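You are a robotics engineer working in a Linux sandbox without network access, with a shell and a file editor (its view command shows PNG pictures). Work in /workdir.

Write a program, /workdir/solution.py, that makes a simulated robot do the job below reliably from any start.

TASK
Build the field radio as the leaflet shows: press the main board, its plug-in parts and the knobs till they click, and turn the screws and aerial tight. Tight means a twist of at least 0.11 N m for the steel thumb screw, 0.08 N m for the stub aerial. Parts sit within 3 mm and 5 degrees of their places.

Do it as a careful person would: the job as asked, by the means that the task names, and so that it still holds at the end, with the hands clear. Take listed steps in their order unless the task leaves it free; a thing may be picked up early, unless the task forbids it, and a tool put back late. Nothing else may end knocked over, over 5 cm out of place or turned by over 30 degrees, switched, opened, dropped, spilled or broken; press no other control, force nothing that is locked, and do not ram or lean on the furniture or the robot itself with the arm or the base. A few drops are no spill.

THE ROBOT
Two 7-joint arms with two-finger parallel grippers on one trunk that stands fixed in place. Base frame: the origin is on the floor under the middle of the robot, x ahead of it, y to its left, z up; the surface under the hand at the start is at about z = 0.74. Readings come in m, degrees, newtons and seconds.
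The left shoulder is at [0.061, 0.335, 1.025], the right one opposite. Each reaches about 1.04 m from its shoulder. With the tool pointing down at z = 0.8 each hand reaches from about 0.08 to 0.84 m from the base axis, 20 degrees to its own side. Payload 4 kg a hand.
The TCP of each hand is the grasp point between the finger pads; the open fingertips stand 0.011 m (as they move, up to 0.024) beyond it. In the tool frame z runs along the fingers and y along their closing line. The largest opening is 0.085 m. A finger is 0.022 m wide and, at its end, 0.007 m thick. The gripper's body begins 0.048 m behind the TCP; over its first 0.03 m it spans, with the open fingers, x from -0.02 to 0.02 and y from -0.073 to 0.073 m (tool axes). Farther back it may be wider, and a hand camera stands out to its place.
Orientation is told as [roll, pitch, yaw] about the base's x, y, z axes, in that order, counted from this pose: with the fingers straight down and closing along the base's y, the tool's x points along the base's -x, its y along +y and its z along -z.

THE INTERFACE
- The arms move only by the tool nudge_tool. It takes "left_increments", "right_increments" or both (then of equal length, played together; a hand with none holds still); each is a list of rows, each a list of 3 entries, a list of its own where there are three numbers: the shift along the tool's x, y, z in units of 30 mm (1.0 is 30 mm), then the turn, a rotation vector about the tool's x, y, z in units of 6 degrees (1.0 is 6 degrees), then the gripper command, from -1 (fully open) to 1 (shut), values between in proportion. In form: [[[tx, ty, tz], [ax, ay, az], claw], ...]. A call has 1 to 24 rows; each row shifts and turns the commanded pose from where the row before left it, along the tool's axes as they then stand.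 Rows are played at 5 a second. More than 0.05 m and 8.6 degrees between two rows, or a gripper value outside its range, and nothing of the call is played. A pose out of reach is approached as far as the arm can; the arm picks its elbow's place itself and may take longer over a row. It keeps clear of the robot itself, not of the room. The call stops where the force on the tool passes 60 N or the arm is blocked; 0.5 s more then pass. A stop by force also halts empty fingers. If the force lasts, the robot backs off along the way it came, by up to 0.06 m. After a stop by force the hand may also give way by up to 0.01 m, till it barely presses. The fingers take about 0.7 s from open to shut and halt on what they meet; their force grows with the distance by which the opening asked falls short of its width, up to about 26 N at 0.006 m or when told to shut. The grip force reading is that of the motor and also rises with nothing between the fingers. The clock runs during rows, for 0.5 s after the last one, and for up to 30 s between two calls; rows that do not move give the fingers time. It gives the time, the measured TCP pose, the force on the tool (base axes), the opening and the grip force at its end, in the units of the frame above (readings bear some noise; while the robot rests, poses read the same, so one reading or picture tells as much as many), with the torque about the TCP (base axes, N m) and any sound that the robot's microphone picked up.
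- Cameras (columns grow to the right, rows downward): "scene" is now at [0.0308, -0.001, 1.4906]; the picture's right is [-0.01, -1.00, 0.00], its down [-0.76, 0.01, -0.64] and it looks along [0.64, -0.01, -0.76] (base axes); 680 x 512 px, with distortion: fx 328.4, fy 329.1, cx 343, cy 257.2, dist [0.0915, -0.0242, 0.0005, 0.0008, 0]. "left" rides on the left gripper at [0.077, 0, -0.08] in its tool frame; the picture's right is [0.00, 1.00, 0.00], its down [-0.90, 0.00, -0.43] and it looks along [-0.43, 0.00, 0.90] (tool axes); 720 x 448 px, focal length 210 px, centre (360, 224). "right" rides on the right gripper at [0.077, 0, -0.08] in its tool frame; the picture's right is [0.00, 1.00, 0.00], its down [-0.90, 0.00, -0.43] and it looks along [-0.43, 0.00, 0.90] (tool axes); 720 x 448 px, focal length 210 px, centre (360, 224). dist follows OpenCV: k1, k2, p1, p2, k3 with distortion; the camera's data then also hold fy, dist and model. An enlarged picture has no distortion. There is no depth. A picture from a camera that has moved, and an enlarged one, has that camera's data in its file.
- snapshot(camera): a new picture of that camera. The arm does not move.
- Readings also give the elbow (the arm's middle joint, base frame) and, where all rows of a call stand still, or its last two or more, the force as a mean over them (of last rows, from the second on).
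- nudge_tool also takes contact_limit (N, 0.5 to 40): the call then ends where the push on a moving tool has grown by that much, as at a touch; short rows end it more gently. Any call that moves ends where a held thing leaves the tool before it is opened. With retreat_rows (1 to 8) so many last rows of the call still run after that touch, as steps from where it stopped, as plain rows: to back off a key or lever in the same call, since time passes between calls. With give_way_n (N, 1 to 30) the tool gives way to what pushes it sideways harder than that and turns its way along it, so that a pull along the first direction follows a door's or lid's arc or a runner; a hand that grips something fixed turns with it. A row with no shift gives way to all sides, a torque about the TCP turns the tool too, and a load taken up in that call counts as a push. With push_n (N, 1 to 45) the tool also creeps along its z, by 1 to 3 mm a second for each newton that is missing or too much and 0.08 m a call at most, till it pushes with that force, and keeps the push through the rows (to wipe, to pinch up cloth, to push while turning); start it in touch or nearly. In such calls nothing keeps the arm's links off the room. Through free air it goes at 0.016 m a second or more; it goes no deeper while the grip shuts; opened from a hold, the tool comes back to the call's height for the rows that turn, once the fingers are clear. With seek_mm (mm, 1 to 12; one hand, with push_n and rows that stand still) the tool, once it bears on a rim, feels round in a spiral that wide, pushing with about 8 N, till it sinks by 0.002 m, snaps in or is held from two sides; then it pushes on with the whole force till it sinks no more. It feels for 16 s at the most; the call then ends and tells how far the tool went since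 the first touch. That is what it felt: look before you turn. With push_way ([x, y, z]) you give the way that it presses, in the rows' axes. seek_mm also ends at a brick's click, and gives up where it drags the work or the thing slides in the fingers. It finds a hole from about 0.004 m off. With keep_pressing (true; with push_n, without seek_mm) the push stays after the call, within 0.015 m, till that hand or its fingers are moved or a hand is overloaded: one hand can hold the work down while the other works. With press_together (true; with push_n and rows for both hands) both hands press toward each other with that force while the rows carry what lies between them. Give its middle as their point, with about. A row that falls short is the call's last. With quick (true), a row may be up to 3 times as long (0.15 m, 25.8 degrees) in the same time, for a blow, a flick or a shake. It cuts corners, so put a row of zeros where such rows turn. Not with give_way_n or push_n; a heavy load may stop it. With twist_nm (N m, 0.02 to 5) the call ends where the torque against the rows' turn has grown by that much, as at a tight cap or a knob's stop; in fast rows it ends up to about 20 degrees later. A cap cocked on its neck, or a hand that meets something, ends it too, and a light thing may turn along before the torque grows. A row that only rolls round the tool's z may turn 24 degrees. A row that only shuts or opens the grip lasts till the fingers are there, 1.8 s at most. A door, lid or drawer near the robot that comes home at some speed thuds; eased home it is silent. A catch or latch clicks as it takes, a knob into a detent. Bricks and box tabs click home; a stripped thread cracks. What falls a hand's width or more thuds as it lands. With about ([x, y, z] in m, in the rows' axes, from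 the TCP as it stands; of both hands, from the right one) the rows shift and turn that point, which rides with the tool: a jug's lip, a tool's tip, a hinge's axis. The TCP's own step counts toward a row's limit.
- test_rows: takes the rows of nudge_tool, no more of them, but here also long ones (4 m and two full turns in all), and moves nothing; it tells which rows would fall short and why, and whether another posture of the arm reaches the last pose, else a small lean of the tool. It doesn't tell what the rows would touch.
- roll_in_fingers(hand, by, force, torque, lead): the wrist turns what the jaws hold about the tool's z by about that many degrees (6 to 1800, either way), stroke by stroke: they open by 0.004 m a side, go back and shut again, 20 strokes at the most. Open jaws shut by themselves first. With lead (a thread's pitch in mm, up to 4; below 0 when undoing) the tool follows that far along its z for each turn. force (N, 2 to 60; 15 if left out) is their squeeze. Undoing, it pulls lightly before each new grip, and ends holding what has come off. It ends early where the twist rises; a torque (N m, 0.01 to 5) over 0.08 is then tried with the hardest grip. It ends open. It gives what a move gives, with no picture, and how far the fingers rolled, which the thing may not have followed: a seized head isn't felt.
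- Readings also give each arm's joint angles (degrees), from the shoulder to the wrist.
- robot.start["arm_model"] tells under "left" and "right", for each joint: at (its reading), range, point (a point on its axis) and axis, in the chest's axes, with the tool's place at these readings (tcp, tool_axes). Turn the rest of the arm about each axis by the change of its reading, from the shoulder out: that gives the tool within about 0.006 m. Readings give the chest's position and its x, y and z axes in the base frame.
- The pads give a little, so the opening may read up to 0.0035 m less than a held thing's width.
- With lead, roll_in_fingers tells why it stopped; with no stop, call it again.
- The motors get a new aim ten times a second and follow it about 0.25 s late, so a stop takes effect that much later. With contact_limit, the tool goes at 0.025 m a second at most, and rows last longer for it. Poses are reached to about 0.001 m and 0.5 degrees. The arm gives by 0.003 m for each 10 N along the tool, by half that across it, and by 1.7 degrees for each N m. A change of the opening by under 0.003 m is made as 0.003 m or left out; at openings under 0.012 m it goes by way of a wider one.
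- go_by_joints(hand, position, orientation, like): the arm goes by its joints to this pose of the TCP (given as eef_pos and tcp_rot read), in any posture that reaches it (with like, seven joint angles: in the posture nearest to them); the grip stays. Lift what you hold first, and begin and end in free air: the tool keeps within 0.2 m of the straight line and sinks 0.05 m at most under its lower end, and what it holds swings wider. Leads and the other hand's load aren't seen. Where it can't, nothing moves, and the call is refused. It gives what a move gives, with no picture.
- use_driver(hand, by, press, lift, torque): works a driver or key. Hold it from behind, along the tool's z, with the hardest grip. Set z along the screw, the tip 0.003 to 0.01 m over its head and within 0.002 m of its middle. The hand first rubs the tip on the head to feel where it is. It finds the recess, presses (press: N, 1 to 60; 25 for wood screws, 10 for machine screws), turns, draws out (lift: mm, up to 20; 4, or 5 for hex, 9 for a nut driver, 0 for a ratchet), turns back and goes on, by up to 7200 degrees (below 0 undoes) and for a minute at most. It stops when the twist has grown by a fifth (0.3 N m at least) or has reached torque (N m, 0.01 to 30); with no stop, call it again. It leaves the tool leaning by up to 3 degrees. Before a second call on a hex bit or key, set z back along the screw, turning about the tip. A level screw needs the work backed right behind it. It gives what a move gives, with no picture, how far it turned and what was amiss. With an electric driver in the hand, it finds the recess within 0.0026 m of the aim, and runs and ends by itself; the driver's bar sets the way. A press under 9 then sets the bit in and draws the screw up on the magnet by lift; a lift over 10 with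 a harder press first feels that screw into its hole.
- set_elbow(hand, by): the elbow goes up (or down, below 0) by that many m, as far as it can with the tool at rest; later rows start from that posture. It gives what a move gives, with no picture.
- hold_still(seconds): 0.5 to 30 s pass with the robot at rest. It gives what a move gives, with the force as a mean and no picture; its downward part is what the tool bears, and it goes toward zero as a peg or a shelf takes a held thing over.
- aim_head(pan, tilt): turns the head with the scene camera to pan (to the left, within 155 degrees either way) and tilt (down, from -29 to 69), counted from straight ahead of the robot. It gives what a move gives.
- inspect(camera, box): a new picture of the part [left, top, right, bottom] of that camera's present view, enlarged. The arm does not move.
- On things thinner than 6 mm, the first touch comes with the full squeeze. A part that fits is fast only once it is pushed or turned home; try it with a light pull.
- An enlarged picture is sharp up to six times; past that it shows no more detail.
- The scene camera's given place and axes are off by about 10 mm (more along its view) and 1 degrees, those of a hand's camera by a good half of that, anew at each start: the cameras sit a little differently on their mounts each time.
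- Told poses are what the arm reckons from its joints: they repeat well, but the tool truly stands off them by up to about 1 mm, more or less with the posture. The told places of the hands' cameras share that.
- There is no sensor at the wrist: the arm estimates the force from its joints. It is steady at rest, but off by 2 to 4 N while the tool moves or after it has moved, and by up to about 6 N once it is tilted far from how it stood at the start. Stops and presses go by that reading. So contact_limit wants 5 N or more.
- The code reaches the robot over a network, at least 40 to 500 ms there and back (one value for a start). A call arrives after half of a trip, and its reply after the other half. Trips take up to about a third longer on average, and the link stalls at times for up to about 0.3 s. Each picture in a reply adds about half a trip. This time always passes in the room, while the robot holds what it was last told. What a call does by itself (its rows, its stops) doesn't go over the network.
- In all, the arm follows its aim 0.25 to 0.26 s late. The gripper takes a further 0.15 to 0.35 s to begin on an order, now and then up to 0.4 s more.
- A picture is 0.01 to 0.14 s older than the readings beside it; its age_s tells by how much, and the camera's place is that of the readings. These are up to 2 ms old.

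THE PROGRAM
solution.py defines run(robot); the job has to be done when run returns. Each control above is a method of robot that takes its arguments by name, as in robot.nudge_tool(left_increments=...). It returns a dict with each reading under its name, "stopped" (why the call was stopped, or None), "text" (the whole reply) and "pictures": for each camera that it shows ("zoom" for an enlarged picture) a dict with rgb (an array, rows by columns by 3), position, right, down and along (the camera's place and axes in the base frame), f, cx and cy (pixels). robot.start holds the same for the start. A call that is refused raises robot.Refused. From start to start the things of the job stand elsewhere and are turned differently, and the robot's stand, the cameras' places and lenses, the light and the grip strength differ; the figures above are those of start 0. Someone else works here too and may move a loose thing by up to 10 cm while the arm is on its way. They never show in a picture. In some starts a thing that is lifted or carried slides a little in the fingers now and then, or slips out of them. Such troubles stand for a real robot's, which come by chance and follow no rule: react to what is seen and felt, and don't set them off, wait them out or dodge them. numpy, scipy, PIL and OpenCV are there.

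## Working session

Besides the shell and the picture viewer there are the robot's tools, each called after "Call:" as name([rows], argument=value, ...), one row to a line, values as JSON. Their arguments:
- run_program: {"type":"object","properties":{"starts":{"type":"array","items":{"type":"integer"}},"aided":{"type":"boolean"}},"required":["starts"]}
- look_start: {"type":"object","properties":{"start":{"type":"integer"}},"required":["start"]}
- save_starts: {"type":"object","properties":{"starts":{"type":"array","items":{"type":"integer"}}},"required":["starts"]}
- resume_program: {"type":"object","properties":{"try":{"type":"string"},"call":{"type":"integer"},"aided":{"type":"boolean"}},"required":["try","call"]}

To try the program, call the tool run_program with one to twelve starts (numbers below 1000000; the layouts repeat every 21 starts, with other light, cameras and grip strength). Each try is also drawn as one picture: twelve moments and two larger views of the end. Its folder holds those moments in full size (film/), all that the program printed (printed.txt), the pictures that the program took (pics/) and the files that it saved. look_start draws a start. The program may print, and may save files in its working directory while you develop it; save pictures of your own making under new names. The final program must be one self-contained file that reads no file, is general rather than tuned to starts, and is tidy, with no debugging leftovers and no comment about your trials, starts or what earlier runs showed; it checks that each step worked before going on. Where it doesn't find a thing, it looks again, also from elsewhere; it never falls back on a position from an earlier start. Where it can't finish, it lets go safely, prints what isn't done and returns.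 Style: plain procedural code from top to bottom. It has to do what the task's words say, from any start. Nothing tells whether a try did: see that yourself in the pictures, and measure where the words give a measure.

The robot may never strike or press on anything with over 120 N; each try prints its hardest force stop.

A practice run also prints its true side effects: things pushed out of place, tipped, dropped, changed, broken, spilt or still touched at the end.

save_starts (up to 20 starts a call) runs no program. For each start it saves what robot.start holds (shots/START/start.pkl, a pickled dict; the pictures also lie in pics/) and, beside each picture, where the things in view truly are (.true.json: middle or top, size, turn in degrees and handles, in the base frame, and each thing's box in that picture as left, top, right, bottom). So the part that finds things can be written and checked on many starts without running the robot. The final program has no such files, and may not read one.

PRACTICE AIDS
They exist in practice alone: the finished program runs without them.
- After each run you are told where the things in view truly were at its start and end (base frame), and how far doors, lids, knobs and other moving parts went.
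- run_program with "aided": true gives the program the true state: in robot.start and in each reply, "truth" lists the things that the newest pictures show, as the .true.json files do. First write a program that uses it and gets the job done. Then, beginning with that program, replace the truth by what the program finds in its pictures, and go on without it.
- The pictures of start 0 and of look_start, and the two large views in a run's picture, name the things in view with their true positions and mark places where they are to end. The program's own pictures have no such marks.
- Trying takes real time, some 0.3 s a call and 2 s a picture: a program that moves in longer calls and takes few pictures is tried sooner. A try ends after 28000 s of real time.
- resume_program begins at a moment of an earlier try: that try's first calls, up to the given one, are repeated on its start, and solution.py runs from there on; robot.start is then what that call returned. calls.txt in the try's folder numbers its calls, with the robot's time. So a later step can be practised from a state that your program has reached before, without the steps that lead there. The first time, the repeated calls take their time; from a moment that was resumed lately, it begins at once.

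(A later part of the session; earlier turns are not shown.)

```bash
cd /workdir && cat src/a_*.py src/b_*.py
```

```text
import functools
import itertools
import re

import cv2
import numpy as np
from scipy.optimize import least_squares
from scipy.spatial import ConvexHull
from scipy.spatial.transform import Rotation

cv2.setNumThreads(1)


# ---------------------------------------------------------------- poses (4 x 4, mm and degrees)

X, Y, Z = np.eye(3)
ROUND = 24


def unit(v):
    return np.asarray(v) / np.maximum(np.linalg.norm(v, axis=-1, keepdims=True), 1e-12)


def pose(position=(0, 0, 0), axes=np.eye(3)):
    """A pose, or a stack of them."""
    T = np.zeros(np.broadcast_shapes(np.shape(position)[:-1], np.shape(axes)[:-2]) + (4, 4))
    T[..., :3, :3] = axes
    T[..., :3, 3] = position
    T[..., 3, 3] = 1
    return T


def shift(x=0.0, y=0.0, z=0.0):
    return pose((x, y, z))


def turn(rotvec):
    return pose(axes=Rotation.from_rotvec(rotvec, degrees=True).as_matrix())


def inverse(T):
    back = np.swapaxes(T[..., :3, :3], -1, -2)
    return pose(-(back @ T[..., :3, 3:])[..., 0], back)


def apply(T, points):
    points = np.asarray(points, float)
    return points @ np.swapaxes(T[..., :3, :3], -1, -2) + (T[..., None, :3, 3] if T.ndim > 2 and points.ndim > 1 else T[..., :3, 3])


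def rotvec_of(T):
    return Rotation.from_matrix(T[..., :3, :3]).as_rotvec(degrees=True)


def angle_between(a, b):
    return np.degrees(np.arccos(np.clip(np.sum(unit(a) * unit(b), -1), -1, 1)))


def swing(a, b):
    """The shortest rotation that takes direction a to direction b."""
    axis = np.cross(a, b) + 1e-9 * np.cross(a, (0.8, 0.6, 0.1))
    return turn(unit(axis) * np.asarray(angle_between(a, b))[..., None])


def about(T, point):
    """T carried out about a point instead of the origin."""
    return pose(point) @ T @ pose(-np.asarray(point))


def step_of(six):
    return pose(six[:3]) @ turn(six[3:])


def gap(A, B):
    """Distance and angle between two poses."""
    return np.linalg.norm(A[..., :3, 3] - B[..., :3, 3], axis=-1), np.linalg.norm(rotvec_of(inverse(A) @ B), axis=-1)


def spin(degrees):
    return turn(np.multiply.outer(degrees, Z))


def wrapped(degrees):
    return (degrees + 180) % 360 - 180


# ---------------------------------------------------------------- solids and models

def prism(outline, z0, z1):
    return np.array([(x, y, z) for z in (z0, z1) for x, y in outline])


def box(w, d, z0, z1, x=0.0, y=0.0):
    return prism([(x + i * w / 2, y + j * d / 2) for i in (-1, 1) for j in (-1, 1)], z0, z1)


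def wedge(near, far, d, z0, z1, x=0.0):
    """A trapezoid prism, as the keyed plugs and sockets are."""
    return prism([(x + i * w / 2, y) for i in (-1, 1) for w, y in ((near, -d / 2), (far, d / 2))], z0, z1)


def lathe(profile, x=0.0, y=0.0, sides=32):
    """A turned shape from (diameter, height) pairs."""
    a = np.arange(sides) * 2 * np.pi / sides
    return np.vstack([np.c_[x + d / 2 * np.cos(a), y + d / 2 * np.sin(a), np.full(sides, z)] for d, z in profile])


def rod(d, z0, z1, x=0.0, y=0.0, sides=32):
    return lathe([(d, z0), (d, z1)], x, y, sides)


def rounded(w, d, z0, z1, r, x=0.0, y=0.0):
    corners = box(w - 2 * r, d - 2 * r, z0 + r, z1 - r, x, y)
    octant = unit(np.array([v for v in itertools.product(range(4), repeat=3) if sum(v) == 3], float))
    return np.vstack([c + r * octant * np.sign(c - corners.mean(0)) for c in corners])


def solid(points, material, hollow=None, ribbed=False):
    """A convex solid, less an optional convex hollow."""
    return {'hull': ConvexHull(points), 'material': material, 'ribbed': ribbed,
            'hollow': None if hollow is None else ConvexHull(hollow)}


def carried(s, T):
    """A solid moved to a pose."""
    return solid(apply(T, s['hull'].points), s['material'], s['hollow'] and apply(T, s['hollow'].points), s['ribbed'])


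def planes_of(hull):
    return hull.equations[np.unique(hull.equations.round(4) + 0.0, axis=0, return_index=True)[1]]


def edge_samples(hull, spacing):
    """Points along a hull's edges, each with its tangent and the normals of its two faces."""
    segments = []
    for i, (corners, neighbours) in enumerate(zip(hull.simplices, hull.neighbors)):
        for k, j in enumerate(neighbours):
            if j > i and hull.equations[i, :3] @ hull.equations[j, :3] < 0.9999:
                segments.append([*hull.points[np.delete(corners, k)], hull.equations[i, :3], hull.equations[j, :3]])
    a, b, n1, n2 = np.array(segments).transpose(1, 0, 2)
    length = np.linalg.norm(b - a, axis=1)
    ends = np.cumsum(length)
    s = np.arange(spacing / 2, ends[-1], spacing)
    i = np.searchsorted(ends, s)
    return np.stack([b[i] + (a - b)[i] * ((ends[i] - s) / length[i])[:, None], unit(b - a)[i], n1[i], n2[i]], 1)


def face_samples(hull, spacing):
    """Points spread evenly over a hull's faces, each with its normal."""
    a, b, c = hull.points[hull.simplices].transpose(1, 0, 2)
    ends = np.cumsum(np.linalg.norm(np.cross(b - a, c - a), axis=1) / 2)
    s = np.arange(spacing ** 2 / 2, ends[-1], spacing ** 2)
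    i = np.searchsorted(ends, s)
    u, v = (np.arange(len(s))[:, None] * [0.754878, 0.569840] % 1).T
    u, v = np.where(u + v > 1, [1 - u, 1 - v], [u, v])
    return np.stack([a[i] + (b - a)[i] * u[:, None] + (c - a)[i] * v[:, None], hull.equations[i, :3]], 1)


def model(solids, spacing=1.0, fold=1, usual=(0,), dots=()):
    """Solids with what the cameras and the planner need of them.

    fold is how often the shape repeats about z; usual lists the tilts at which it likes to lie; dots are small marks on its top.
    """
    edges, faces, materials, ribbed, edge_owner, shapes = [], [], [], [], [], []
    for k, s in enumerate(solids):
        outer = planes_of(s['hull'])
        inner = None if s['hollow'] is None else planes_of(s['hollow'])
        shapes.append((outer, inner, s['hull'].points.mean(0), np.ptp(s['hull'].points, axis=0)))
        e, f = edge_samples(s['hull'], spacing), face_samples(s['hull'], 2 * spacing)
        if inner is not None:
            e = np.vstack([e, edge_samples(s['hollow'], spacing) * np.array([1, 1, -1, -1])[:, None]])
            walls = face_samples(s['hollow'], 2 * spacing) * np.array([1, -1])[:, None]
            walls = walls[depth_in(outer, walls[:, 0]) > 0.05]
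            f = np.vstack([f[depth_in(inner, f[:, 0]) < -0.05], walls])
        for other in solids[k + 1:]:
            if other['hollow'] is None:
                f = f[depth_in(planes_of(other['hull']), f[:, 0] + 0.03 * f[:, 1]) < 0]
        edges.append(e)
        faces.append(f)
        edge_owner += [k] * len(e)
        materials += [s['material']] * len(f)
        ribbed.extend(s['ribbed'] & (np.abs(f[:, 1, 2]) < 0.1) & (depth_in(outer, f[:, 0]) < 0.1))
    corners = np.vstack([s['hull'].points for s in solids])
    edges = np.vstack(edges)
    return {'solids': solids, 'shapes': shapes, 'spacing': spacing, 'edges': edges, 'edge_owner': np.array(edge_owner),
            'smooth': np.sum(edges[:, 2] * edges[:, 3], 1) > 0.75, 'faces': np.vstack(faces),
            'materials': np.array(materials), 'ribbed': np.array(ribbed), 'usual': np.array(usual),
            'dots': np.reshape(dots, (-1, 3)), 'corners': corners[ConvexHull(corners).vertices],
            'middle': (corners.min(0) + corners.max(0)) / 2, 'size': np.ptp(corners, axis=0), 'fold': fold, 'aspects': {}}


def depth_in(planes, points):
    return -(points @ planes[:, :3].T + planes[:, 3]).max(1)


def inside(m, points, grow):
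    """Which points lie in a model's solids."""
    return np.any([(depth_in(outer, points) > -grow) & (inner is None or depth_in(inner, points) < grow)
                   for outer, inner, _, _ in m['shapes']], 0)


def crossing(planes, points, eye, grow):
    """From where to where the lines from the points to the eye run inside a convex shape."""
    a = points @ planes[:, :3].T + (planes[:, 3] - grow)
    b = planes[:, :3] @ eye + (planes[:, 3] - grow)
    t = a / (a - b + 1e-12)
    return np.where(a > b, t, 0).max(1).clip(0), np.where(a <= b, t, 1).min(1).clip(max=1)


def hidden_by(m, points, eye, grow=-0.08):
    """Which points the model hides from the eye; all in the model's frame."""
    hidden = np.zeros(len(points), bool)
    rays = unit(points - eye)
    for outer, inner, middle, size in m['shapes']:
        off = np.linalg.norm(np.cross(middle - eye, rays), axis=1)
        i = np.flatnonzero(~hidden & (off < 0.75 * np.linalg.norm(size) + grow))
        if len(i):
            t0, t1 = crossing(outer, points[i], eye, grow)
            blocked = t0 < t1
            if inner is not None:
                h0, h1 = crossing(inner, points[i], eye, -grow)
                blocked &= (h0 > t0) | (h1 < t1)
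            hidden[i] = blocked
    return hidden


def visible_edges(m, eye):
    point, _, n1, n2 = m['edges'].transpose(1, 0, 2)
    a, b = np.sum(n1 * (eye - point), 1) > 0, np.sum(n2 * (eye - point), 1) > 0
    seen = np.where(m['smooth'], a != b, a | b)
    seen[seen] = ~hidden_by(m, point[seen], eye)
    return seen


def visible_faces(m, eye):
    point, normal = m['faces'].transpose(1, 0, 2)
    facing = np.sum(normal * unit(eye - point), 1).clip(0)
    seen = np.flatnonzero(facing > 0)
    facing[seen[hidden_by(m, point[seen], eye)]] = 0
    return facing


# ---------------------------------------------------------------- the radio's parts (mm; x to the right, y to the back)

CORNERS = [(-100, 50), (100, 50), (-100, -50), (100, -50)]
SHAFTS = [(-58, -38), (-8, -38), (42, -38)]
BOARD_HOLES = [(-74, -23), (-74, 23), (74, -23), (74, 23)]
BOARD_AT = (-12, 10)
BAY_AT = (87, 0)
STUD_AT = (82, 8)
BAR_HOLES = (-90, -30, 30, 90)


def case_solids():
    solids = [solid(box(220, 120, 0, 36), 'olive', box(214, 114, 3, 36)),
              solid(box(31.4, 53.4, 3, 11, *BAY_AT), 'black', box(27.4, 49.4, 3, 11, *BAY_AT))]
    solids += [solid(rod(14, 3, 36, x, y), 'olive', rod(6.4, 20, 36, x, y)) for x, y in CORNERS]
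    for x, y in np.sign(CORNERS):
        solids += [solid(box(8, 30, 0, 13, 114.3 * x, 53.3 * y), 'wood'), solid(box(22, 8, 0, 13, 99 * x, 64.3 * y), 'wood')]
    for x, y in SHAFTS:
        solids += [solid(rod(15.2, 3, 21, x, y), 'metal'), solid(lathe([(6, 21), (6, 50), (4.4, 51)], x, y), 'metal')]
    for x, y in BOARD_HOLES:
        x, y = x + BOARD_AT[0], y + BOARD_AT[1]
        solids += [solid(rod(7.2, 3, 9, x, y), 'metal'), solid(lathe([(3.7, 9), (3.7, 14), (1.7, 15)], x, y), 'metal')]
    return solids


def board_solids():
    top = 1.6
    solids = [solid(box(160, 56, 0, top), 'green'),
              solid(box(34.4, 44.4, top, 5.5, -52, 0), 'metal', box(30.6, 40.6, top, 5.5, -52, 0)),
              solid(wedge(21, 13, 11.7, top, 9.6, -52), 'red', wedge(15.5, 10.5, 7.5, top, 9.6, -52)),
              solid(wedge(23.5, 16.5, 12.7, top, 9.6, -18), 'blue', wedge(18.3, 13.7, 8.5, top, 9.6, -18)),
              solid(box(11.7, 17.7, top, 9.6, 5), 'grey', box(7.5, 13.5, top, 9.6, 5)),
              solid(box(11.7, 11.7, top, 9.6, 25), 'black', box(7.5, 7.5, top, 9.6, 25)),
              solid(wedge(31, 22, 11.7, top, 9.6, 56), 'purple', wedge(25.5, 19.5, 7.5, top, 9.6, 56))]
    return solids + [solid(rod(4.5, top - 0.05, top, x, y), 'hole') for x, y in BOARD_HOLES]


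def lid_solids():
    top = 7
    solids = [solid(box(220, 120, 4, top), 'olive', box(34, 22, 4, top, 44, 10)),
              solid(rounded(85, 12.2, 25.5, 37, 2.5, -21, 10), 'black'),
              solid(apply(shift(*STUD_AT) @ spin(30), rod(13.4, top, 10, sides=6)), 'brass'), solid(rod(6, 10, 17, *STUD_AT), 'metal')]
    solids += [solid(rod(9, top, 25, x, 10), 'olive') for x in (-56, 14)]
    solids += [solid(rod(7, top - 0.05, top, x, y), 'hole') for x, y in CORNERS]
    return solids + [solid(rod(9, top - 0.05, top, x, y), 'hole') for x, y in SHAFTS]


def holder(w, d):
    return model([solid(box(w + 10, d + 10, 0, 12), 'black', box(w + 2, d + 2, 0, 12))], fold=2)


MODELS = {
    'mat': model([solid(box(860, 340, -12, 0), 'mat')], 6),
    'bar': model([solid(box(200, 20, 0, 12), 'black')] + [solid(rod(7, 11.95, 12, x), 'hole') for x in BAR_HOLES], 1.5, 2),
    'tuner holder': holder(15, 7),
    'processor holder': holder(18, 8),
    'display holder': holder(25, 7),
    'crystal holder': holder(7, 13),
    'buzzer holder': holder(7, 7),
    'case': model(case_solids(), 2.5),
    'board': model(board_solids(), 1.5),
    'lid': model(lid_solids(), 2.5),
    'tuner': model([solid(wedge(15, 10, 7, 0, 7), 'black'), solid(box(21, 30, 7, 8.6), 'red'),
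                    solid(box(14.7, 18, 8.6, 15.6), 'metal')],
                   dots=[(1.2, 12.7, 8.6), (6.3, 12.7, 8.6), (-8.1, 12.6, 8.6), (8.1, 10.8, 8.6), (-8.1, 10.6, 8.6)]),
    'processor': model([solid(wedge(18, 13, 8, 0, 7), 'black'), solid(box(24, 40, 7, 8.6), 'blue'),
                        solid(box(16, 16, 8.6, 11, 0, 8), 'black'), solid(box(18, 9, 8.6, 16.6, 0, -12), 'black')]),
    'display': model([solid(wedge(25, 19, 7, 0, 7), 'black'), solid(box(38, 28, 7, 8.6), 'purple'),
                      solid(box(34, 22, 8.6, 17.6), 'black'), solid(box(29, 15, 17.6, 17.8), 'screen')],
                     dots=[(2, 11.8, 8.6), (16.4, -11.9, 8.6)]),
    'crystal': model([solid(box(7, 13, 0, 7), 'black'), solid(rounded(13, 21, 7, 16, 2), 'metal')], fold=2, usual=(70, 90)),
    'buzzer': model([solid(box(7, 7, 0, 7), 'black'), solid(lathe([(15, 7), (15, 17.4), (14, 18)]), 'black'),
                     solid(rod(2.8, 18, 18.1), 'brass')], fold=4, usual=(0, 90, 180), dots=[(0, 0, 18.1)]),
    'battery': model([solid(rounded(26, 48, 0, 18, 2.5), 'orange'), solid(rounded(26.1, 16.3 + 5, -0.05, 18.05, 2.5).clip((-99, -8.15, -99), (99, 8.15, 99)), 'black')], fold=2, usual=(0, 90)),
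    'shield': model([solid(box(30, 40, 0, 21), 'metal', box(28, 38, 0, 20))], fold=2,
                    dots=[(x, y, 21) for x in (-8, 0, 8) for y in (-12, -4, 4, 12)]),
    'screw': model([solid(lathe([(4, 0), (6, 1), (6, 9)]), 'steel'), solid(rod(11.6, 9, 15), 'steel'),
                    solid(lathe([(18.8, 15), (20, 15.6), (20, 24.4), (18.8, 25)]), 'steel', ribbed=True)], fold=ROUND, usual=(0, 65, 90)),
    'knob': model([solid(lathe([(22.3, 0), (22.3, 15), (19, 17)]), 'black', rod(8, 0, 12), True), solid(rod(15.2, 17, 17.1), 'metal')], fold=ROUND, usual=(0, 90, 180)),
    'aerial': model([solid(rod(15, 0, 11.5), 'brass'), solid(lathe([(14, 11.5), (14, 45), (9, 92), (7, 95)]), 'black')], 1.5, ROUND),
}

# A thin mast could slip between the points by which the hand is checked for collisions, so it gets a wider berth.
BULK = {**MODELS, 'aerial': model([solid(lathe([(15, 0), (15, 20), (30, 55), (30, 99)]), 'black')], 5)}


# ---------------------------------------------------------------- the gripper (tool frame)

def fingertip(opening):
    """How far the fingertips stand beyond the TCP."""
    return np.sqrt(57.5 ** 2 - (opening / 2 - 5.5) ** 2) - 33.1


def slab(half_width, outline, side=1):
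    """A plate of the finger linkage, from its (y, z) outline."""
    return np.array([(x, side * y, z) for x in (-half_width, half_width) for y, z in outline])


def pad_solids(opening):
    tip = fingertip(opening)
    outline = [(side * x, tip - z) for side in (-1, 1) for x, z in ((11, 37.5), (11, 5), (10.3, 2.5), (8.5, 0.7), (6, 0))]
    return [solid(np.array([(x, side * (opening / 2 + y), z) for x, z in outline for y in layer]), material)
            for side in (-1, 1) for layer, material in (((0, 1.5), 'black'), ((1.5, 7), 'grey'))]


def finger_solids(opening):
    y, z = opening / 2, fingertip(opening)
    crank = np.radians(45.6 * (1 - opening / 85) - 7)
    cy, cz = 30.6 + 31.7 * np.cos(crank), -83.5 + 31.7 * np.sin(crank)
    back = [(y + 7, z - 5), (y + 11, z - 5), (y + 13.5, z - 10), (y + 14, z - 38), (y + 7, z - 38)]
    knuckle = [(y + 1, z - 46), (y + 3, z - 39), (y + 13, z - 38), (y + 15, z - 45), (20, -82), (6, -78)]
    link = [(y + 12, z - 34), (y + 28, z - 44), (y + 33, z - 51), (cy + 7, cz), (cy, cz - 7), (25, -90)]
    return [solid(slab(half, outline, side), 'black') for side in (-1, 1)
            for half, outline in ((7.5, back), (19.5, knuckle), (16, link))]


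def body_solids():
    return [solid(box(60, 50, -80, -62), 'black'), solid(rod(78, -150, -72, sides=16), 'black'),
            solid(rod(94, -355, -145, sides=16), 'white'), solid(box(34, 30, -114, -78, 84), 'black'),
            solid(box(50, 14, -125, -95, 55), 'black'), solid(box(30, 36, -132, -83, -47), 'black'),
            solid(box(50, 94, -205, -140, 62), 'white')]


@functools.cache
def gripper_points(opening):
    """Points on the fingers' ends (closely set) and on the rest of the hand, for collision checks."""
    def skin(solids, spacing):
        return np.vstack([s['hull'].points for s in solids] + [edge_samples(s['hull'], spacing)[:, 0] for s in solids]
                         + [face_samples(s['hull'], 1.5 * spacing)[:, 0] for s in solids])

    def thinned(points, cell):
        return points[np.unique(np.round(points / cell), axis=0, return_index=True)[1]]

    fingers = finger_solids(opening)
    near = thinned(skin(pad_solids(opening) + fingers[::3], 2.5), 1.5)
    far = thinned(skin(fingers[1::3] + fingers[2::3], 7), 6)
    return near[near[:, 2] > fingertip(opening) - 30], np.vstack([far, thinned(skin(body_solids(), 14), 10)])
```

```bash
cd /workdir && cat src/c_*.py src/d_search.py
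```

```text
# ---------------------------------------------------------------- fitting models to pictures

def project(view, points):
    p = apply(inverse(view['pose']), points)
    return view['centre'] + view['f'] * p[..., :2] / np.maximum(p[..., 2:], 1)


def in_picture(view, uv, margin=0):
    h, w = view['image'].shape[:2]
    return (uv[..., 0] >= margin) & (uv[..., 0] < w - 1 - margin) & (uv[..., 1] >= margin) & (uv[..., 1] < h - 1 - margin)


def shown(view, uv):
    """Which of these pixels lie in the picture and are not masked."""
    result = in_picture(view, uv, 4)
    result[result] = view['mask'][tuple(uv[result].round().astype(int).T[::-1])] == 0
    return result


def match_edges(view, m, T, reach):
    """For the model's visible edge points, the likeliest edge in the picture within reach (mm) across them."""
    i = np.flatnonzero(visible_edges(m, apply(inverse(T), view['pose'][:3, 3])))
    points = apply(T, m['edges'][i, 0])
    uv = project(view, points)
    seen = shown(view, uv)
    for screen, place in view.get('screens', ()):
        seen[seen] = ~hidden_by(screen, apply(inverse(place), points[seen]), apply(inverse(place), view['pose'][:3, 3]))
    i, points, uv = i[seen], points[seen], uv[seen]
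    if not len(i):
        return None
    scale = view['f'] / np.linalg.norm(points - view['pose'][:3, 3], axis=1).mean()
    along = project(view, points + 0.1 * m['edges'][i, 1] @ T[:3, :3].T) - uv
    length = np.linalg.norm(along, axis=1) / (0.1 * scale)
    along = unit(along)
    normal = along[:, ::-1] * [1, -1]
    reach = max(reach * scale, 2.0)
    steps = np.arange(-int(reach) - 2, int(reach) + 3)
    grid = uv[:, None, None] + steps[:, None, None] * normal[:, None, None] + np.array([-1.5, 0, 1.5])[:, None] * along[:, None, None]
    grid = grid.reshape(len(i), -1, 2).astype(np.float32)
    strips = cv2.remap(view['image'], grid[..., 0], grid[..., 1], cv2.INTER_LINEAR, borderMode=cv2.BORDER_REPLICATE)
    strips = strips.reshape(len(i), len(steps), 3, 3)
    profile = strips.mean(2)
    across = np.linalg.norm(profile[:, 2:] - profile[:, :-2], axis=2) / 2
    sideways = np.linalg.norm(strips[:, 1:-1, 2] - strips[:, 1:-1, 0], axis=2) / 3
    contrast = (across - sideways).clip(0) / (profile[:, 1:-1].mean(2) + 30)
    left, mid, right = across[:, :-2], across[:, 1:-1], across[:, 2:]
    strength = contrast[:, 1:-1] / (contrast[:, 1:-1] + 0.04) * ((mid >= left) & (mid > right))
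    k = (strength * np.exp(-0.5 * (steps[2:-2] / (0.7 * reach)) ** 2)).argmax(1)
    rows = np.arange(len(i))
    left, mid, right = left[rows, k], mid[rows, k], right[rows, k]
    offset = steps[2:-2][k] + (0.5 * (left - right) / np.minimum(left - 2 * mid + right, -1e-6)).clip(-1, 1)
    return {'index': i, 'normal': normal, 'target': uv + normal * offset[:, None], 'scale': scale,
            'offset': offset / scale, 'length': length, 'weight': strength[rows, k] ** 2 * length}


def edge_errors(view, m, T, match):
    uv = project(view, apply(T, m['edges'][match['index'], 0]))
    return np.sum((uv - match['target']) * match['normal'], 1) / match['scale']


def refine(views, m, T, spread, reaches, axes=np.eye(3)):
    """The pose near T whose edges fit the pictures best; spread says how far it may go along and about the axes."""
    frame, prior, x = pose(apply(T, m['middle']), axes), 1 / np.square(spread), np.zeros(6)

    def moved(x):
        return frame @ step_of(x) @ inverse(frame) @ T

    def errors(x, matches):
        return np.concatenate([edge_errors(view, m, moved(x), match) for view, match in matches])

    for reach in reaches:
        matches = [(view, match) for view in views if (match := match_edges(view, m, moved(x), reach))]
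        if not matches:
            break
        e = errors(x, matches)
        J = np.stack([(errors(x + d, matches) - e) / 0.01 for d in 0.01 * np.eye(6)], 1)
        weight, dx = np.concatenate([match['weight'] for _, match in matches]), np.zeros(6)
        for width in (0.6, 0.4, 0.3, 0.25):
            w = weight / (1 + ((e + J @ dx) / (width * reach)) ** 2) ** 2 / reach ** 2
            dx = -np.linalg.solve(J.T @ (J * w[:, None]) + np.diag(prior), J.T @ (w * e) + prior * x)
        x = x + dx
    return moved(x)


def support(views, m, T, reach=0.5):
    """The share of the model's visible edges that the pictures bear out."""
    matches = [match for view in views if (match := match_edges(view, m, T, reach))]
    found = sum(np.sum(match['length'] * (match['weight'] > 0.1 * match['length'])
                       * (np.abs(match['offset']) < max(0.7 * reach, 1.2 / match['scale']))) for match in matches)
    return found / max(sum(match['length'].sum() for match in matches), 1)


def best_fit(views, m, starts, spread, reaches=(1.2, 0.8, 0.5, 0.4)):
    """Of the fits from these poses, that which the pictures bear out best."""
    return max((refine(views, m, T, spread, reaches) for T in starts), key=lambda T: support(views, m, T, 0.4))


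def settle(views, m, T, spread):
    """Shakes a fit loose from edges that it has caught by mistake."""
    jolts = np.r_[np.eye(6), -np.eye(6)] * np.minimum(spread, (1.2, 1.2, 2, 1, 1, 1))
    jolts = jolts[np.abs(jolts).max(1) > 0.35]
    for _ in range(2):
        frame = pose(apply(T, m['middle']))
        rivals = np.array([frame @ step_of(jolt) @ inverse(frame) @ T for jolt in jolts])
        fit = best_fit(views, m, [T, *rivals], spread, (0.8, 0.5, 0.4))
        T, moved = fit, gap(fit, T)[0]
        if moved < 0.3:
            break
    return T


# ---------------------------------------------------------------- colours

# Log red and log blue over green, counted from the mat's; the least share of that tint that glare leaves;
# its spread; and the range of log brightness against the surroundings.
NEUTRAL = np.array([0.12, -0.06], np.float32)
COLOURS = {'mat': (0, 0, 1, 0.025, -0.9, 0.4), 'wood': (0.28, -0.37, 0.6, 0.045, -0.8, 0.5),
           'black': (0.12, -0.06, 1, 0.08, -3, -0.6), 'hole': (0.05, -0.1, 1, 0.15, -3, -0.5),
           'metal': (0.12, -0.06, 1, 0.05, -0.6, 1.5), 'steel': (0.12, -0.06, 1, 0.06, -1.3, 1.5), 'grey': (0.12, -0.06, 1, 0.06, -1, 0.5),
           'olive': (0.05, -0.33, 0.6, 0.04, -1.2, 0.3), 'screen': (0.03, -0.3, 0.3, 0.04, -0.3, 0.6),
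           'green': (-0.42, -0.48, 0.3, 0.07, -0.8, 0.6), 'blue': (-0.35, 0.6, 0.3, 0.11, -1.5, 0.3),
           'purple': (0.52, 0.66, 0.3, 0.1, -1.6, 0.3), 'red': (1.3, -0.2, 0.2, 0.1, -1.4, 0.4),
           'orange': (0.76, -0.8, 0.5, 0.12, -1.2, 0.6), 'brass': (0.43, -0.85, 0.5, 0.1, -0.8, 0.7)}
MATERIALS = list(COLOURS)


def tints(rgb):
    level = np.log(rgb + np.float32(12))
    return level[..., ::2] - level[..., 1:2]


def mat_tint(rgb, view):
    """The tint that a camera gives the pale blue mat: the commonest cool one on the bench ahead."""
    uv = project(view, grid(np.arange(500, 900, 8), span(500, 8), [TABLE])).round().astype(int)
    colours = rgb[tuple(uv[np.all((uv >= 0) & (uv < rgb.shape[1::-1]), 1)].T[::-1])]
    found, cool = tints(colours[colours.min(1) > 60]), grid(span(0.16, 0.02) - 0.12, span(0.16, 0.02))
    near = np.linalg.norm(found - cool[:, None], axis=2) < 0.035
    return np.median(found[near[near.sum(1).argmax()]], axis=0)


def surroundings(rgb, scale):
    """The brightness round each pixel."""
    small = cv2.resize(rgb.mean(2).astype(np.uint8), None, fx=0.3 / scale, fy=0.3 / scale, interpolation=cv2.INTER_AREA)
    return cv2.resize(cv2.medianBlur(cv2.copyMakeBorder(small, *[13] * 4, cv2.BORDER_REFLECT), 27)[13:-13, 13:-13], rgb.shape[1::-1])


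def colour_maps(rgb, around, cast, materials):
    """For each material, how much each pixel speaks for it rather than for the bare bench."""
    tint, brightness = tints(rgb) - cast - NEUTRAL, np.log((rgb.mean(2) + 12) / (around + 12))

    def likeness(name):
        red, blue, least, spread, darkest, brightest = COLOURS[name]
        pure = np.float32((red, blue)) - NEUTRAL
        share = np.clip(tint @ pure / (pure @ pure + 1e-9), least, 1.4)
        off = np.square(tint - share[..., None] * pure).sum(2) / spread ** 2
        return np.exp(-0.5 * (off + np.square((brightness - brightness.clip(darkest, brightest)) / 0.2)))

    bench = {name: 3 * likeness(name) for name in ('mat', 'wood')}
    maps = []
    for name in materials:
        other = sum(likely for ground, likely in bench.items() if ground != name)
        mirrored = 0.8 if name in ('metal', 'steel') else 0.2
        maps.append(np.log((likeness(name) + mirrored * other) / (other + 0.2) + 1e-6).clip(-1.5, 1.5))
    return maps


# ---------------------------------------------------------------- searching pictures for models

def sphere(count):
    z = 1 - (2 * np.arange(count) + 1) / count
    a = np.arange(count) * np.pi * (3 - np.sqrt(5))
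    return np.c_[np.sqrt(1 - z ** 2) * np.cos(a), np.sqrt(1 - z ** 2) * np.sin(a), z]


SIGHTS = sphere(300)
BINS = 8


def grid(*axes):
    return np.stack(np.meshgrid(*axes, indexing='ij'), -1).reshape(-1, len(axes)).astype(float)


def span(half, step):
    return step * np.arange(-round(half / step), round(half / step) + 1)


def spread_over(weights, count):
    return np.searchsorted(np.cumsum(weights), (np.arange(count) + 0.5) / count * np.sum(weights))


def aspect(m, sight):
    """What a model shows from one side: points, the way a line runs at each, the map that speaks for it, and its weight."""
    if sight not in m['aspects']:
        eye = m['middle'] + 270 * SIGHTS[sight]
        point, tangent = m['edges'][visible_edges(m, eye), :2].transpose(1, 0, 2)
        across = np.cross(tangent, SIGHTS[sight])
        inside = [hidden_by(m, p + 3 * (p - eye), eye) for p in (point + unit(across), point - unit(across))]
        outward = unit(across) * (1.0 * inside[1] - inside[0])[:, None]
        lengths = m['spacing'] * np.linalg.norm(across, axis=1)
        outline = lengths * (inside[0] != inside[1])
        lengths = outline + (lengths - outline) * min(1, 0.8 * outline.sum() / (np.sum(lengths - outline) + 1))
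        areas = visible_faces(m, eye) * (2 * m['spacing']) ** 2
        ribs = areas * m['ribbed']
        count = int(np.clip(1.6 * m['size'].max(), 44, 300))
        i, j, k, n = spread_over(lengths, count), spread_over(ribs, 12), spread_over(outline, count // 2), spread_over(areas, count)
        colour = np.unique(m['materials'], return_inverse=True)[1]
        parts = [(point[i], tangent[i], 0, lengths.sum() / len(i)),
                 (m['faces'][j, 0], Z, BINS, 3 * ribs.sum() / np.sqrt(areas.sum()) / len(j)),
                 (point[k] + 3 * outward[k], 0, 2 * BINS, 0.4 * outline.sum() / len(k)),
                 (m['dots'], 0, 2 * BINS + 1, 6.0 * ~hidden_by(m, m['dots'], eye) * (SIGHTS[sight, 2] > 0.3)),
                 (m['faces'][n, 0], 0, 2 * BINS + 2 + colour[n], 3 * np.sqrt(areas.sum()) / count)]
        columns = [(p, np.zeros_like(p) + way, np.zeros(len(p), int) + layer, np.zeros(len(p), np.float32) + np.float32(weight))
                   for p, way, layer, weight in parts]
        m['aspects'][sight] = [np.concatenate(column) for column in zip(*columns)]
    return m['aspects'][sight]


def blank(view, solids, T, margin=0.0):
    """Marks the pixels that these solids cover as telling nothing."""
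    for s in solids:
        outline = cv2.convexHull(project(view, apply(T, s['hull'].points)).clip(-9999, 9999).round().astype(np.int32))
        cv2.fillConvexPoly(view['mask'], outline, 1)
        cv2.polylines(view['mask'], [outline], True, 1, int(2 * margin) + 1)


def scale_at(view, point):
    """Pixels per mm."""
    return view['f'] / max(apply(inverse(view['pose']), point)[2], 30)


def edge_maps(image, width):
    """For each of some directions, how clear an edge runs within width pixels; then the same for a grain of many lines."""
    gx, gy = (cv2.Sobel(cv2.GaussianBlur(image, (0, 0), 0.6), -1, *d, scale=1 / 8) for d in ((1, 0), (0, 1)))
    xx, xy, yy = (np.einsum('ijk,ijk->ij', a, b) for a, b in ((gx, gx), (gx, gy), (gy, gy)))
    a = np.arange(BINS, dtype=np.float32)[:, None, None] * np.float32(np.pi / BINS)
    across = np.sqrt((yy * np.cos(a) ** 2 - xy * np.sin(2 * a) + xx * np.sin(a) ** 2).clip(0))
    contrast = np.square((across - np.roll(across, BINS // 2, 0)).clip(0) / (image.mean(2) + 30))
    disc = cv2.getStructuringElement(cv2.MORPH_ELLIPSE, (width, width))
    maps = [cv2.dilate(c / (c + 0.05 ** 2), disc) for c in contrast]
    grain = [cv2.blur(c / (c + 0.02 ** 2), (7, 7)) for c in contrast]
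    return [e - 0.2 - 0.5 * cv2.blur(e, (3 * width + 8,) * 2) for e in maps] + [(3 * g - 0.5).clip(max=1) for g in grain]


def dot_map(image, scale, width):
    """How clear a small round spot lies within width pixels."""
    level = np.log(cv2.GaussianBlur(image.mean(2), (0, 0), 0.55 * scale) + 30)
    xx, xy, yy = (cv2.Sobel(level, -1, *d, scale=scale ** 2 / 4) for d in ((2, 0), (1, 1), (0, 2)))
    weaker = np.square((np.abs(xx + yy) / 2 - np.hypot((xx - yy) / 2, xy)).clip(0))
    return cv2.dilate(weaker / (weaker + 0.05 ** 2), np.ones((width, width))) - 0.3


def corner_map(image):
    """Where edges of several directions meet, as they do on things but not in the wood's grain."""
    level = np.log(cv2.GaussianBlur(image, (0, 0), 0.6) + 30)
    gx, gy = (cv2.Sobel(level, -1, *d, scale=1 / 8) for d in ((1, 0), (0, 1)))
    xx, xy, yy = (cv2.GaussianBlur(np.sum(a * b, 2), (0, 0), 4) for a, b in ((gx, gx), (gx, gy), (gy, gy)))
    weaker = np.sqrt(((xx + yy) / 2 - np.hypot((xx - yy) / 2, xy)).clip(0))
    return (weaker / 0.025 - 0.5).clip(-0.5, 1.5)


def window(view, corner, size, zoom):
    """Part of a picture, made smaller: its colours, the brightness round them, and which pixels tell something."""
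    layers = np.dstack([view['rgb'], view['around']])
    (left, top), (w, h) = corner, np.round(size / zoom).astype(int)
    place = np.float32([[1, 0, -left], [0, 1, -top]])
    part = cv2.resize(cv2.warpAffine(layers, place, (w, h), flags=cv2.INTER_NEAREST, borderMode=cv2.BORDER_REPLICATE),
                      tuple(size), interpolation=cv2.INTER_AREA).astype(np.float32)
    mask = cv2.warpAffine(view['mask'], place, (w, h), flags=cv2.INTER_NEAREST, borderValue=1)
    return np.ascontiguousarray(part[..., :3]), part[..., 3], cv2.resize(mask, tuple(size)) == 0


def oddness(m, poses):
    """From 0 where a model lies in a way that is usual for it, to 1 far from any such way."""
    tilt = angle_between(poses[:, :3, 2], Z)
    return (np.abs(tilt[:, None] - m['usual']).min(1) / 45).clip(max=1)


def scores(views, m, poses, offsets=np.zeros((1, 3)), slack=0.5):
    """How well each of the poses, moved by each of the offsets, accounts for the pictures, within some slack (mm)."""
    total = np.zeros((len(poses), len(offsets)), np.float32)
    middle = apply(poses, m['middle']).mean(0)
    for view in views:
        zoom = min(1.0, max(2.0 if m['ribbed'].any() else 1.0, 1 / slack) / scale_at(view, middle))
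        sights, which = np.unique((unit(apply(inverse(poses), view['pose'][:3, 3]) - m['middle']) @ SIGHTS.T).argmax(1), return_inverse=True)
        points, ways, layers, weights = (np.array(a)[which] for a in zip(*(aspect(m, sight) for sight in sights)))
        uv = project(view, apply(poses, points))
        along = project(view, apply(poses, points + ways)) - uv
        layers = layers + np.round(np.arctan2(along[..., 1], along[..., 0]) / np.pi * BINS).astype(int) % BINS
        moves = np.round((project(view, middle + offsets) - project(view, middle)) * zoom).astype(int)
        margin = (np.abs(moves).max() + 8) / zoom
        uv = uv.clip(-margin, np.add(view['mask'].shape[::-1], margin))
        corner = np.floor(uv.min((0, 1)) - margin)
        w, h = size = np.ceil((uv.max((0, 1)) + margin - corner) * zoom).astype(int)
        rgb, around, telling = window(view, corner, size, zoom)
        scale = zoom * scale_at(view, middle)
        width = 2 * round(slack * scale) + 1
        colours = colour_maps(rgb, around, view['cast'], np.unique(m['materials']))
        halo = -np.max(colours, 0).clip(0)
        maps = (np.array(edge_maps(rgb, width) + [halo, dot_map(rgb, scale, width)] + colours, np.float32) * telling).ravel()
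        u, v = np.moveaxis(((uv - corner + 0.5) * zoom).astype(int), -1, 0)
        cells = (layers * h + v) * w + u
        steps, which = np.unique(moves @ (1, w), return_inverse=True)
        total += np.stack([np.einsum('ij,ij->i', maps.take(cells + step), weights) for step in steps], 1)[:, which]
    return total / len(views) * (1 - 0.15 * oddness(m, poses))[:, None]


def apart(m, A, poses):
    """How far a model's corners lie apart at two poses, on average, after allowing for its symmetry."""
    points = m['corners'][::1 + len(m['corners']) // 12]
    twins = apply(A @ spin(np.arange(m['fold']) * 360 / m['fold']), points)
    return np.linalg.norm(apply(poses, points)[..., None, :, :] - twins, axis=-1).mean(-1).min(-1)


def best_of(views, m, poses, offsets, slack, count, distinct):
    """The best few poses of a search, no two of them alike."""
    table = scores(views, m, poses, offsets, slack)
    i, j = np.unravel_index(np.argsort(-table, axis=None)[:60 * count], table.shape)
    found, kept = pose(offsets[j]) @ poses[i], []
    while len(found) and len(kept) < count:
        kept.append(found[0])
        found = found[apart(m, found[0], found) > distinct]
    return np.array(kept)


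def polish(views, m, poses, spread):
    """Fits the model from each of the poses; gives the best fit and its score."""
    fits = np.array([refine(views, m, T, spread, (1.6, 1, 0.6)) for T in poses])
    merit = np.mean([scores([view], m, fits, grid(span(1, 0.5), span(1, 0.5), [0])).max(1) for view in views], 0)
    return fits[merit.argmax()], merit.max()


def laid_down(m, ups, step):
    """The model with each of these directions pointing up, turned in steps, its middle over the origin and its lowest point on z = 0."""
    poses = (spin(np.arange(0, 360, step))[:, None] @ swing(ups, Z) @ pose(-m['middle'])).reshape(-1, 4, 4)
    return pose(-np.outer(apply(poses, m['corners'])[..., 2].min(1), Z)) @ poses


def attitudes(m, upright=False):
    """Every way the model may lie, evenly spaced."""
    ups = grid(*[range(-2, 3)] * 3)
    ups = unit(ups[(np.abs(ups).max(1) == 2) & (np.degrees(np.arctan2(ups[:, 1], ups[:, 0])) % 360 < 360 / m['fold'])])
    if m['fold'] == ROUND:
        ups = apply(turn(np.outer(np.arange(0, 181, 15), Y)), Z)
    return laid_down(m, Z[None] if upright else ups, 15 if m['size'][0] < 100 else 3)


def views_of(views, point, count=2):
    """The views that show the surroundings of a point best, each from a place of its own."""
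    def worth(view):
        return shown(view, project(view, point + grid(span(16, 8), span(16, 8), [0]))).sum() * scale_at(view, point) ** 0.1

    chosen = []
    for view in sorted(views, key=worth, reverse=True):
        if worth(view) > 8 and all(gap(view['pose'], other['pose'])[0] > 5 for other in chosen):
            chosen.append(view)
    return chosen[:count]


def plan_view(views, material, height, lowest=-1.5, cell=2.0):
    """From above: how much each place at this height looks like a material; 0 where it wasn't seen."""
    corner, size = PLAN_CORNER, (PLAN_SIZE[0] // 2, PLAN_SIZE[1] // 2)
    total, seen = np.zeros((2, *size), np.float32)
    ground = np.array([(0, 0), (0, 100), (100, 0), (100, 100)], np.float32)
    for view in views:
        if 'colours' not in view:
            zoom = min(1.0, 0.8 / view['scale'])
            rgb, around, _ = window(view, (0, 0), np.round(np.multiply(view['mask'].shape[::-1], zoom)).astype(int), zoom)
            view['colours'] = dict(zip(MATERIALS, np.float16(colour_maps(rgb, around, view['cast'], MATERIALS))))
            view['colours']['corners'] = corner_map(rgb)
        likely = cv2.resize(np.float32(view['colours'][material]).clip(lowest), view['mask'].shape[::-1])
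        near = view['pose'][:3, 3] + view['pose'][:3, 2] * 100
        spots = ground + np.float32((near[:2] - corner) / cell - 50)
        uv = project(view, np.c_[corner + cell * spots, np.full(4, height)])
        to_plan = cv2.getPerspectiveTransform(np.float32(uv), spots[:, ::-1].copy())
        telling = np.float32(view['mask'] == 0)
        total += cv2.warpPerspective(likely * telling, to_plan, size[::-1])
        seen += cv2.warpPerspective(telling, to_plan, size[::-1])
    return total / np.maximum(seen, 1)


def peaks(plan, width, count, least=0.1):
    """The cells where a plan, evened out over some width, is highest."""
    even = cv2.GaussianBlur(plan.clip(0), (0, 0), width / 3)
    top = np.argwhere((even == cv2.dilate(even, np.ones((int(width) | 1,) * 2, np.uint8))) & (even > least))
    return top[np.argsort(-even[tuple(top.T)])[:count]]


def home_in(views, m, T, reach):
    """The pose of a large upright thing that stands within reach (mm) of T, and its score."""
    for step in (reach / 7, max(1.0, reach / 20), 1.0):
        ray = unit(T[:3, 3] - views[0]['pose'][:3, 3])
        poses = (pose(np.outer(span(min(8 * step, 20), min(2 * step, 5)), ray))[:, None] @ T @ spin(span(1.8 * step, 0.6 * step))).reshape(-1, 4, 4)
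        found = best_of(views, m, poses, grid(span(7 * step, step), span(7 * step, step), [0]), step, 4, 2)
        T = found[0]
    return polish(views, m, found, (3, 3, 5, 2, 2, 2))
```

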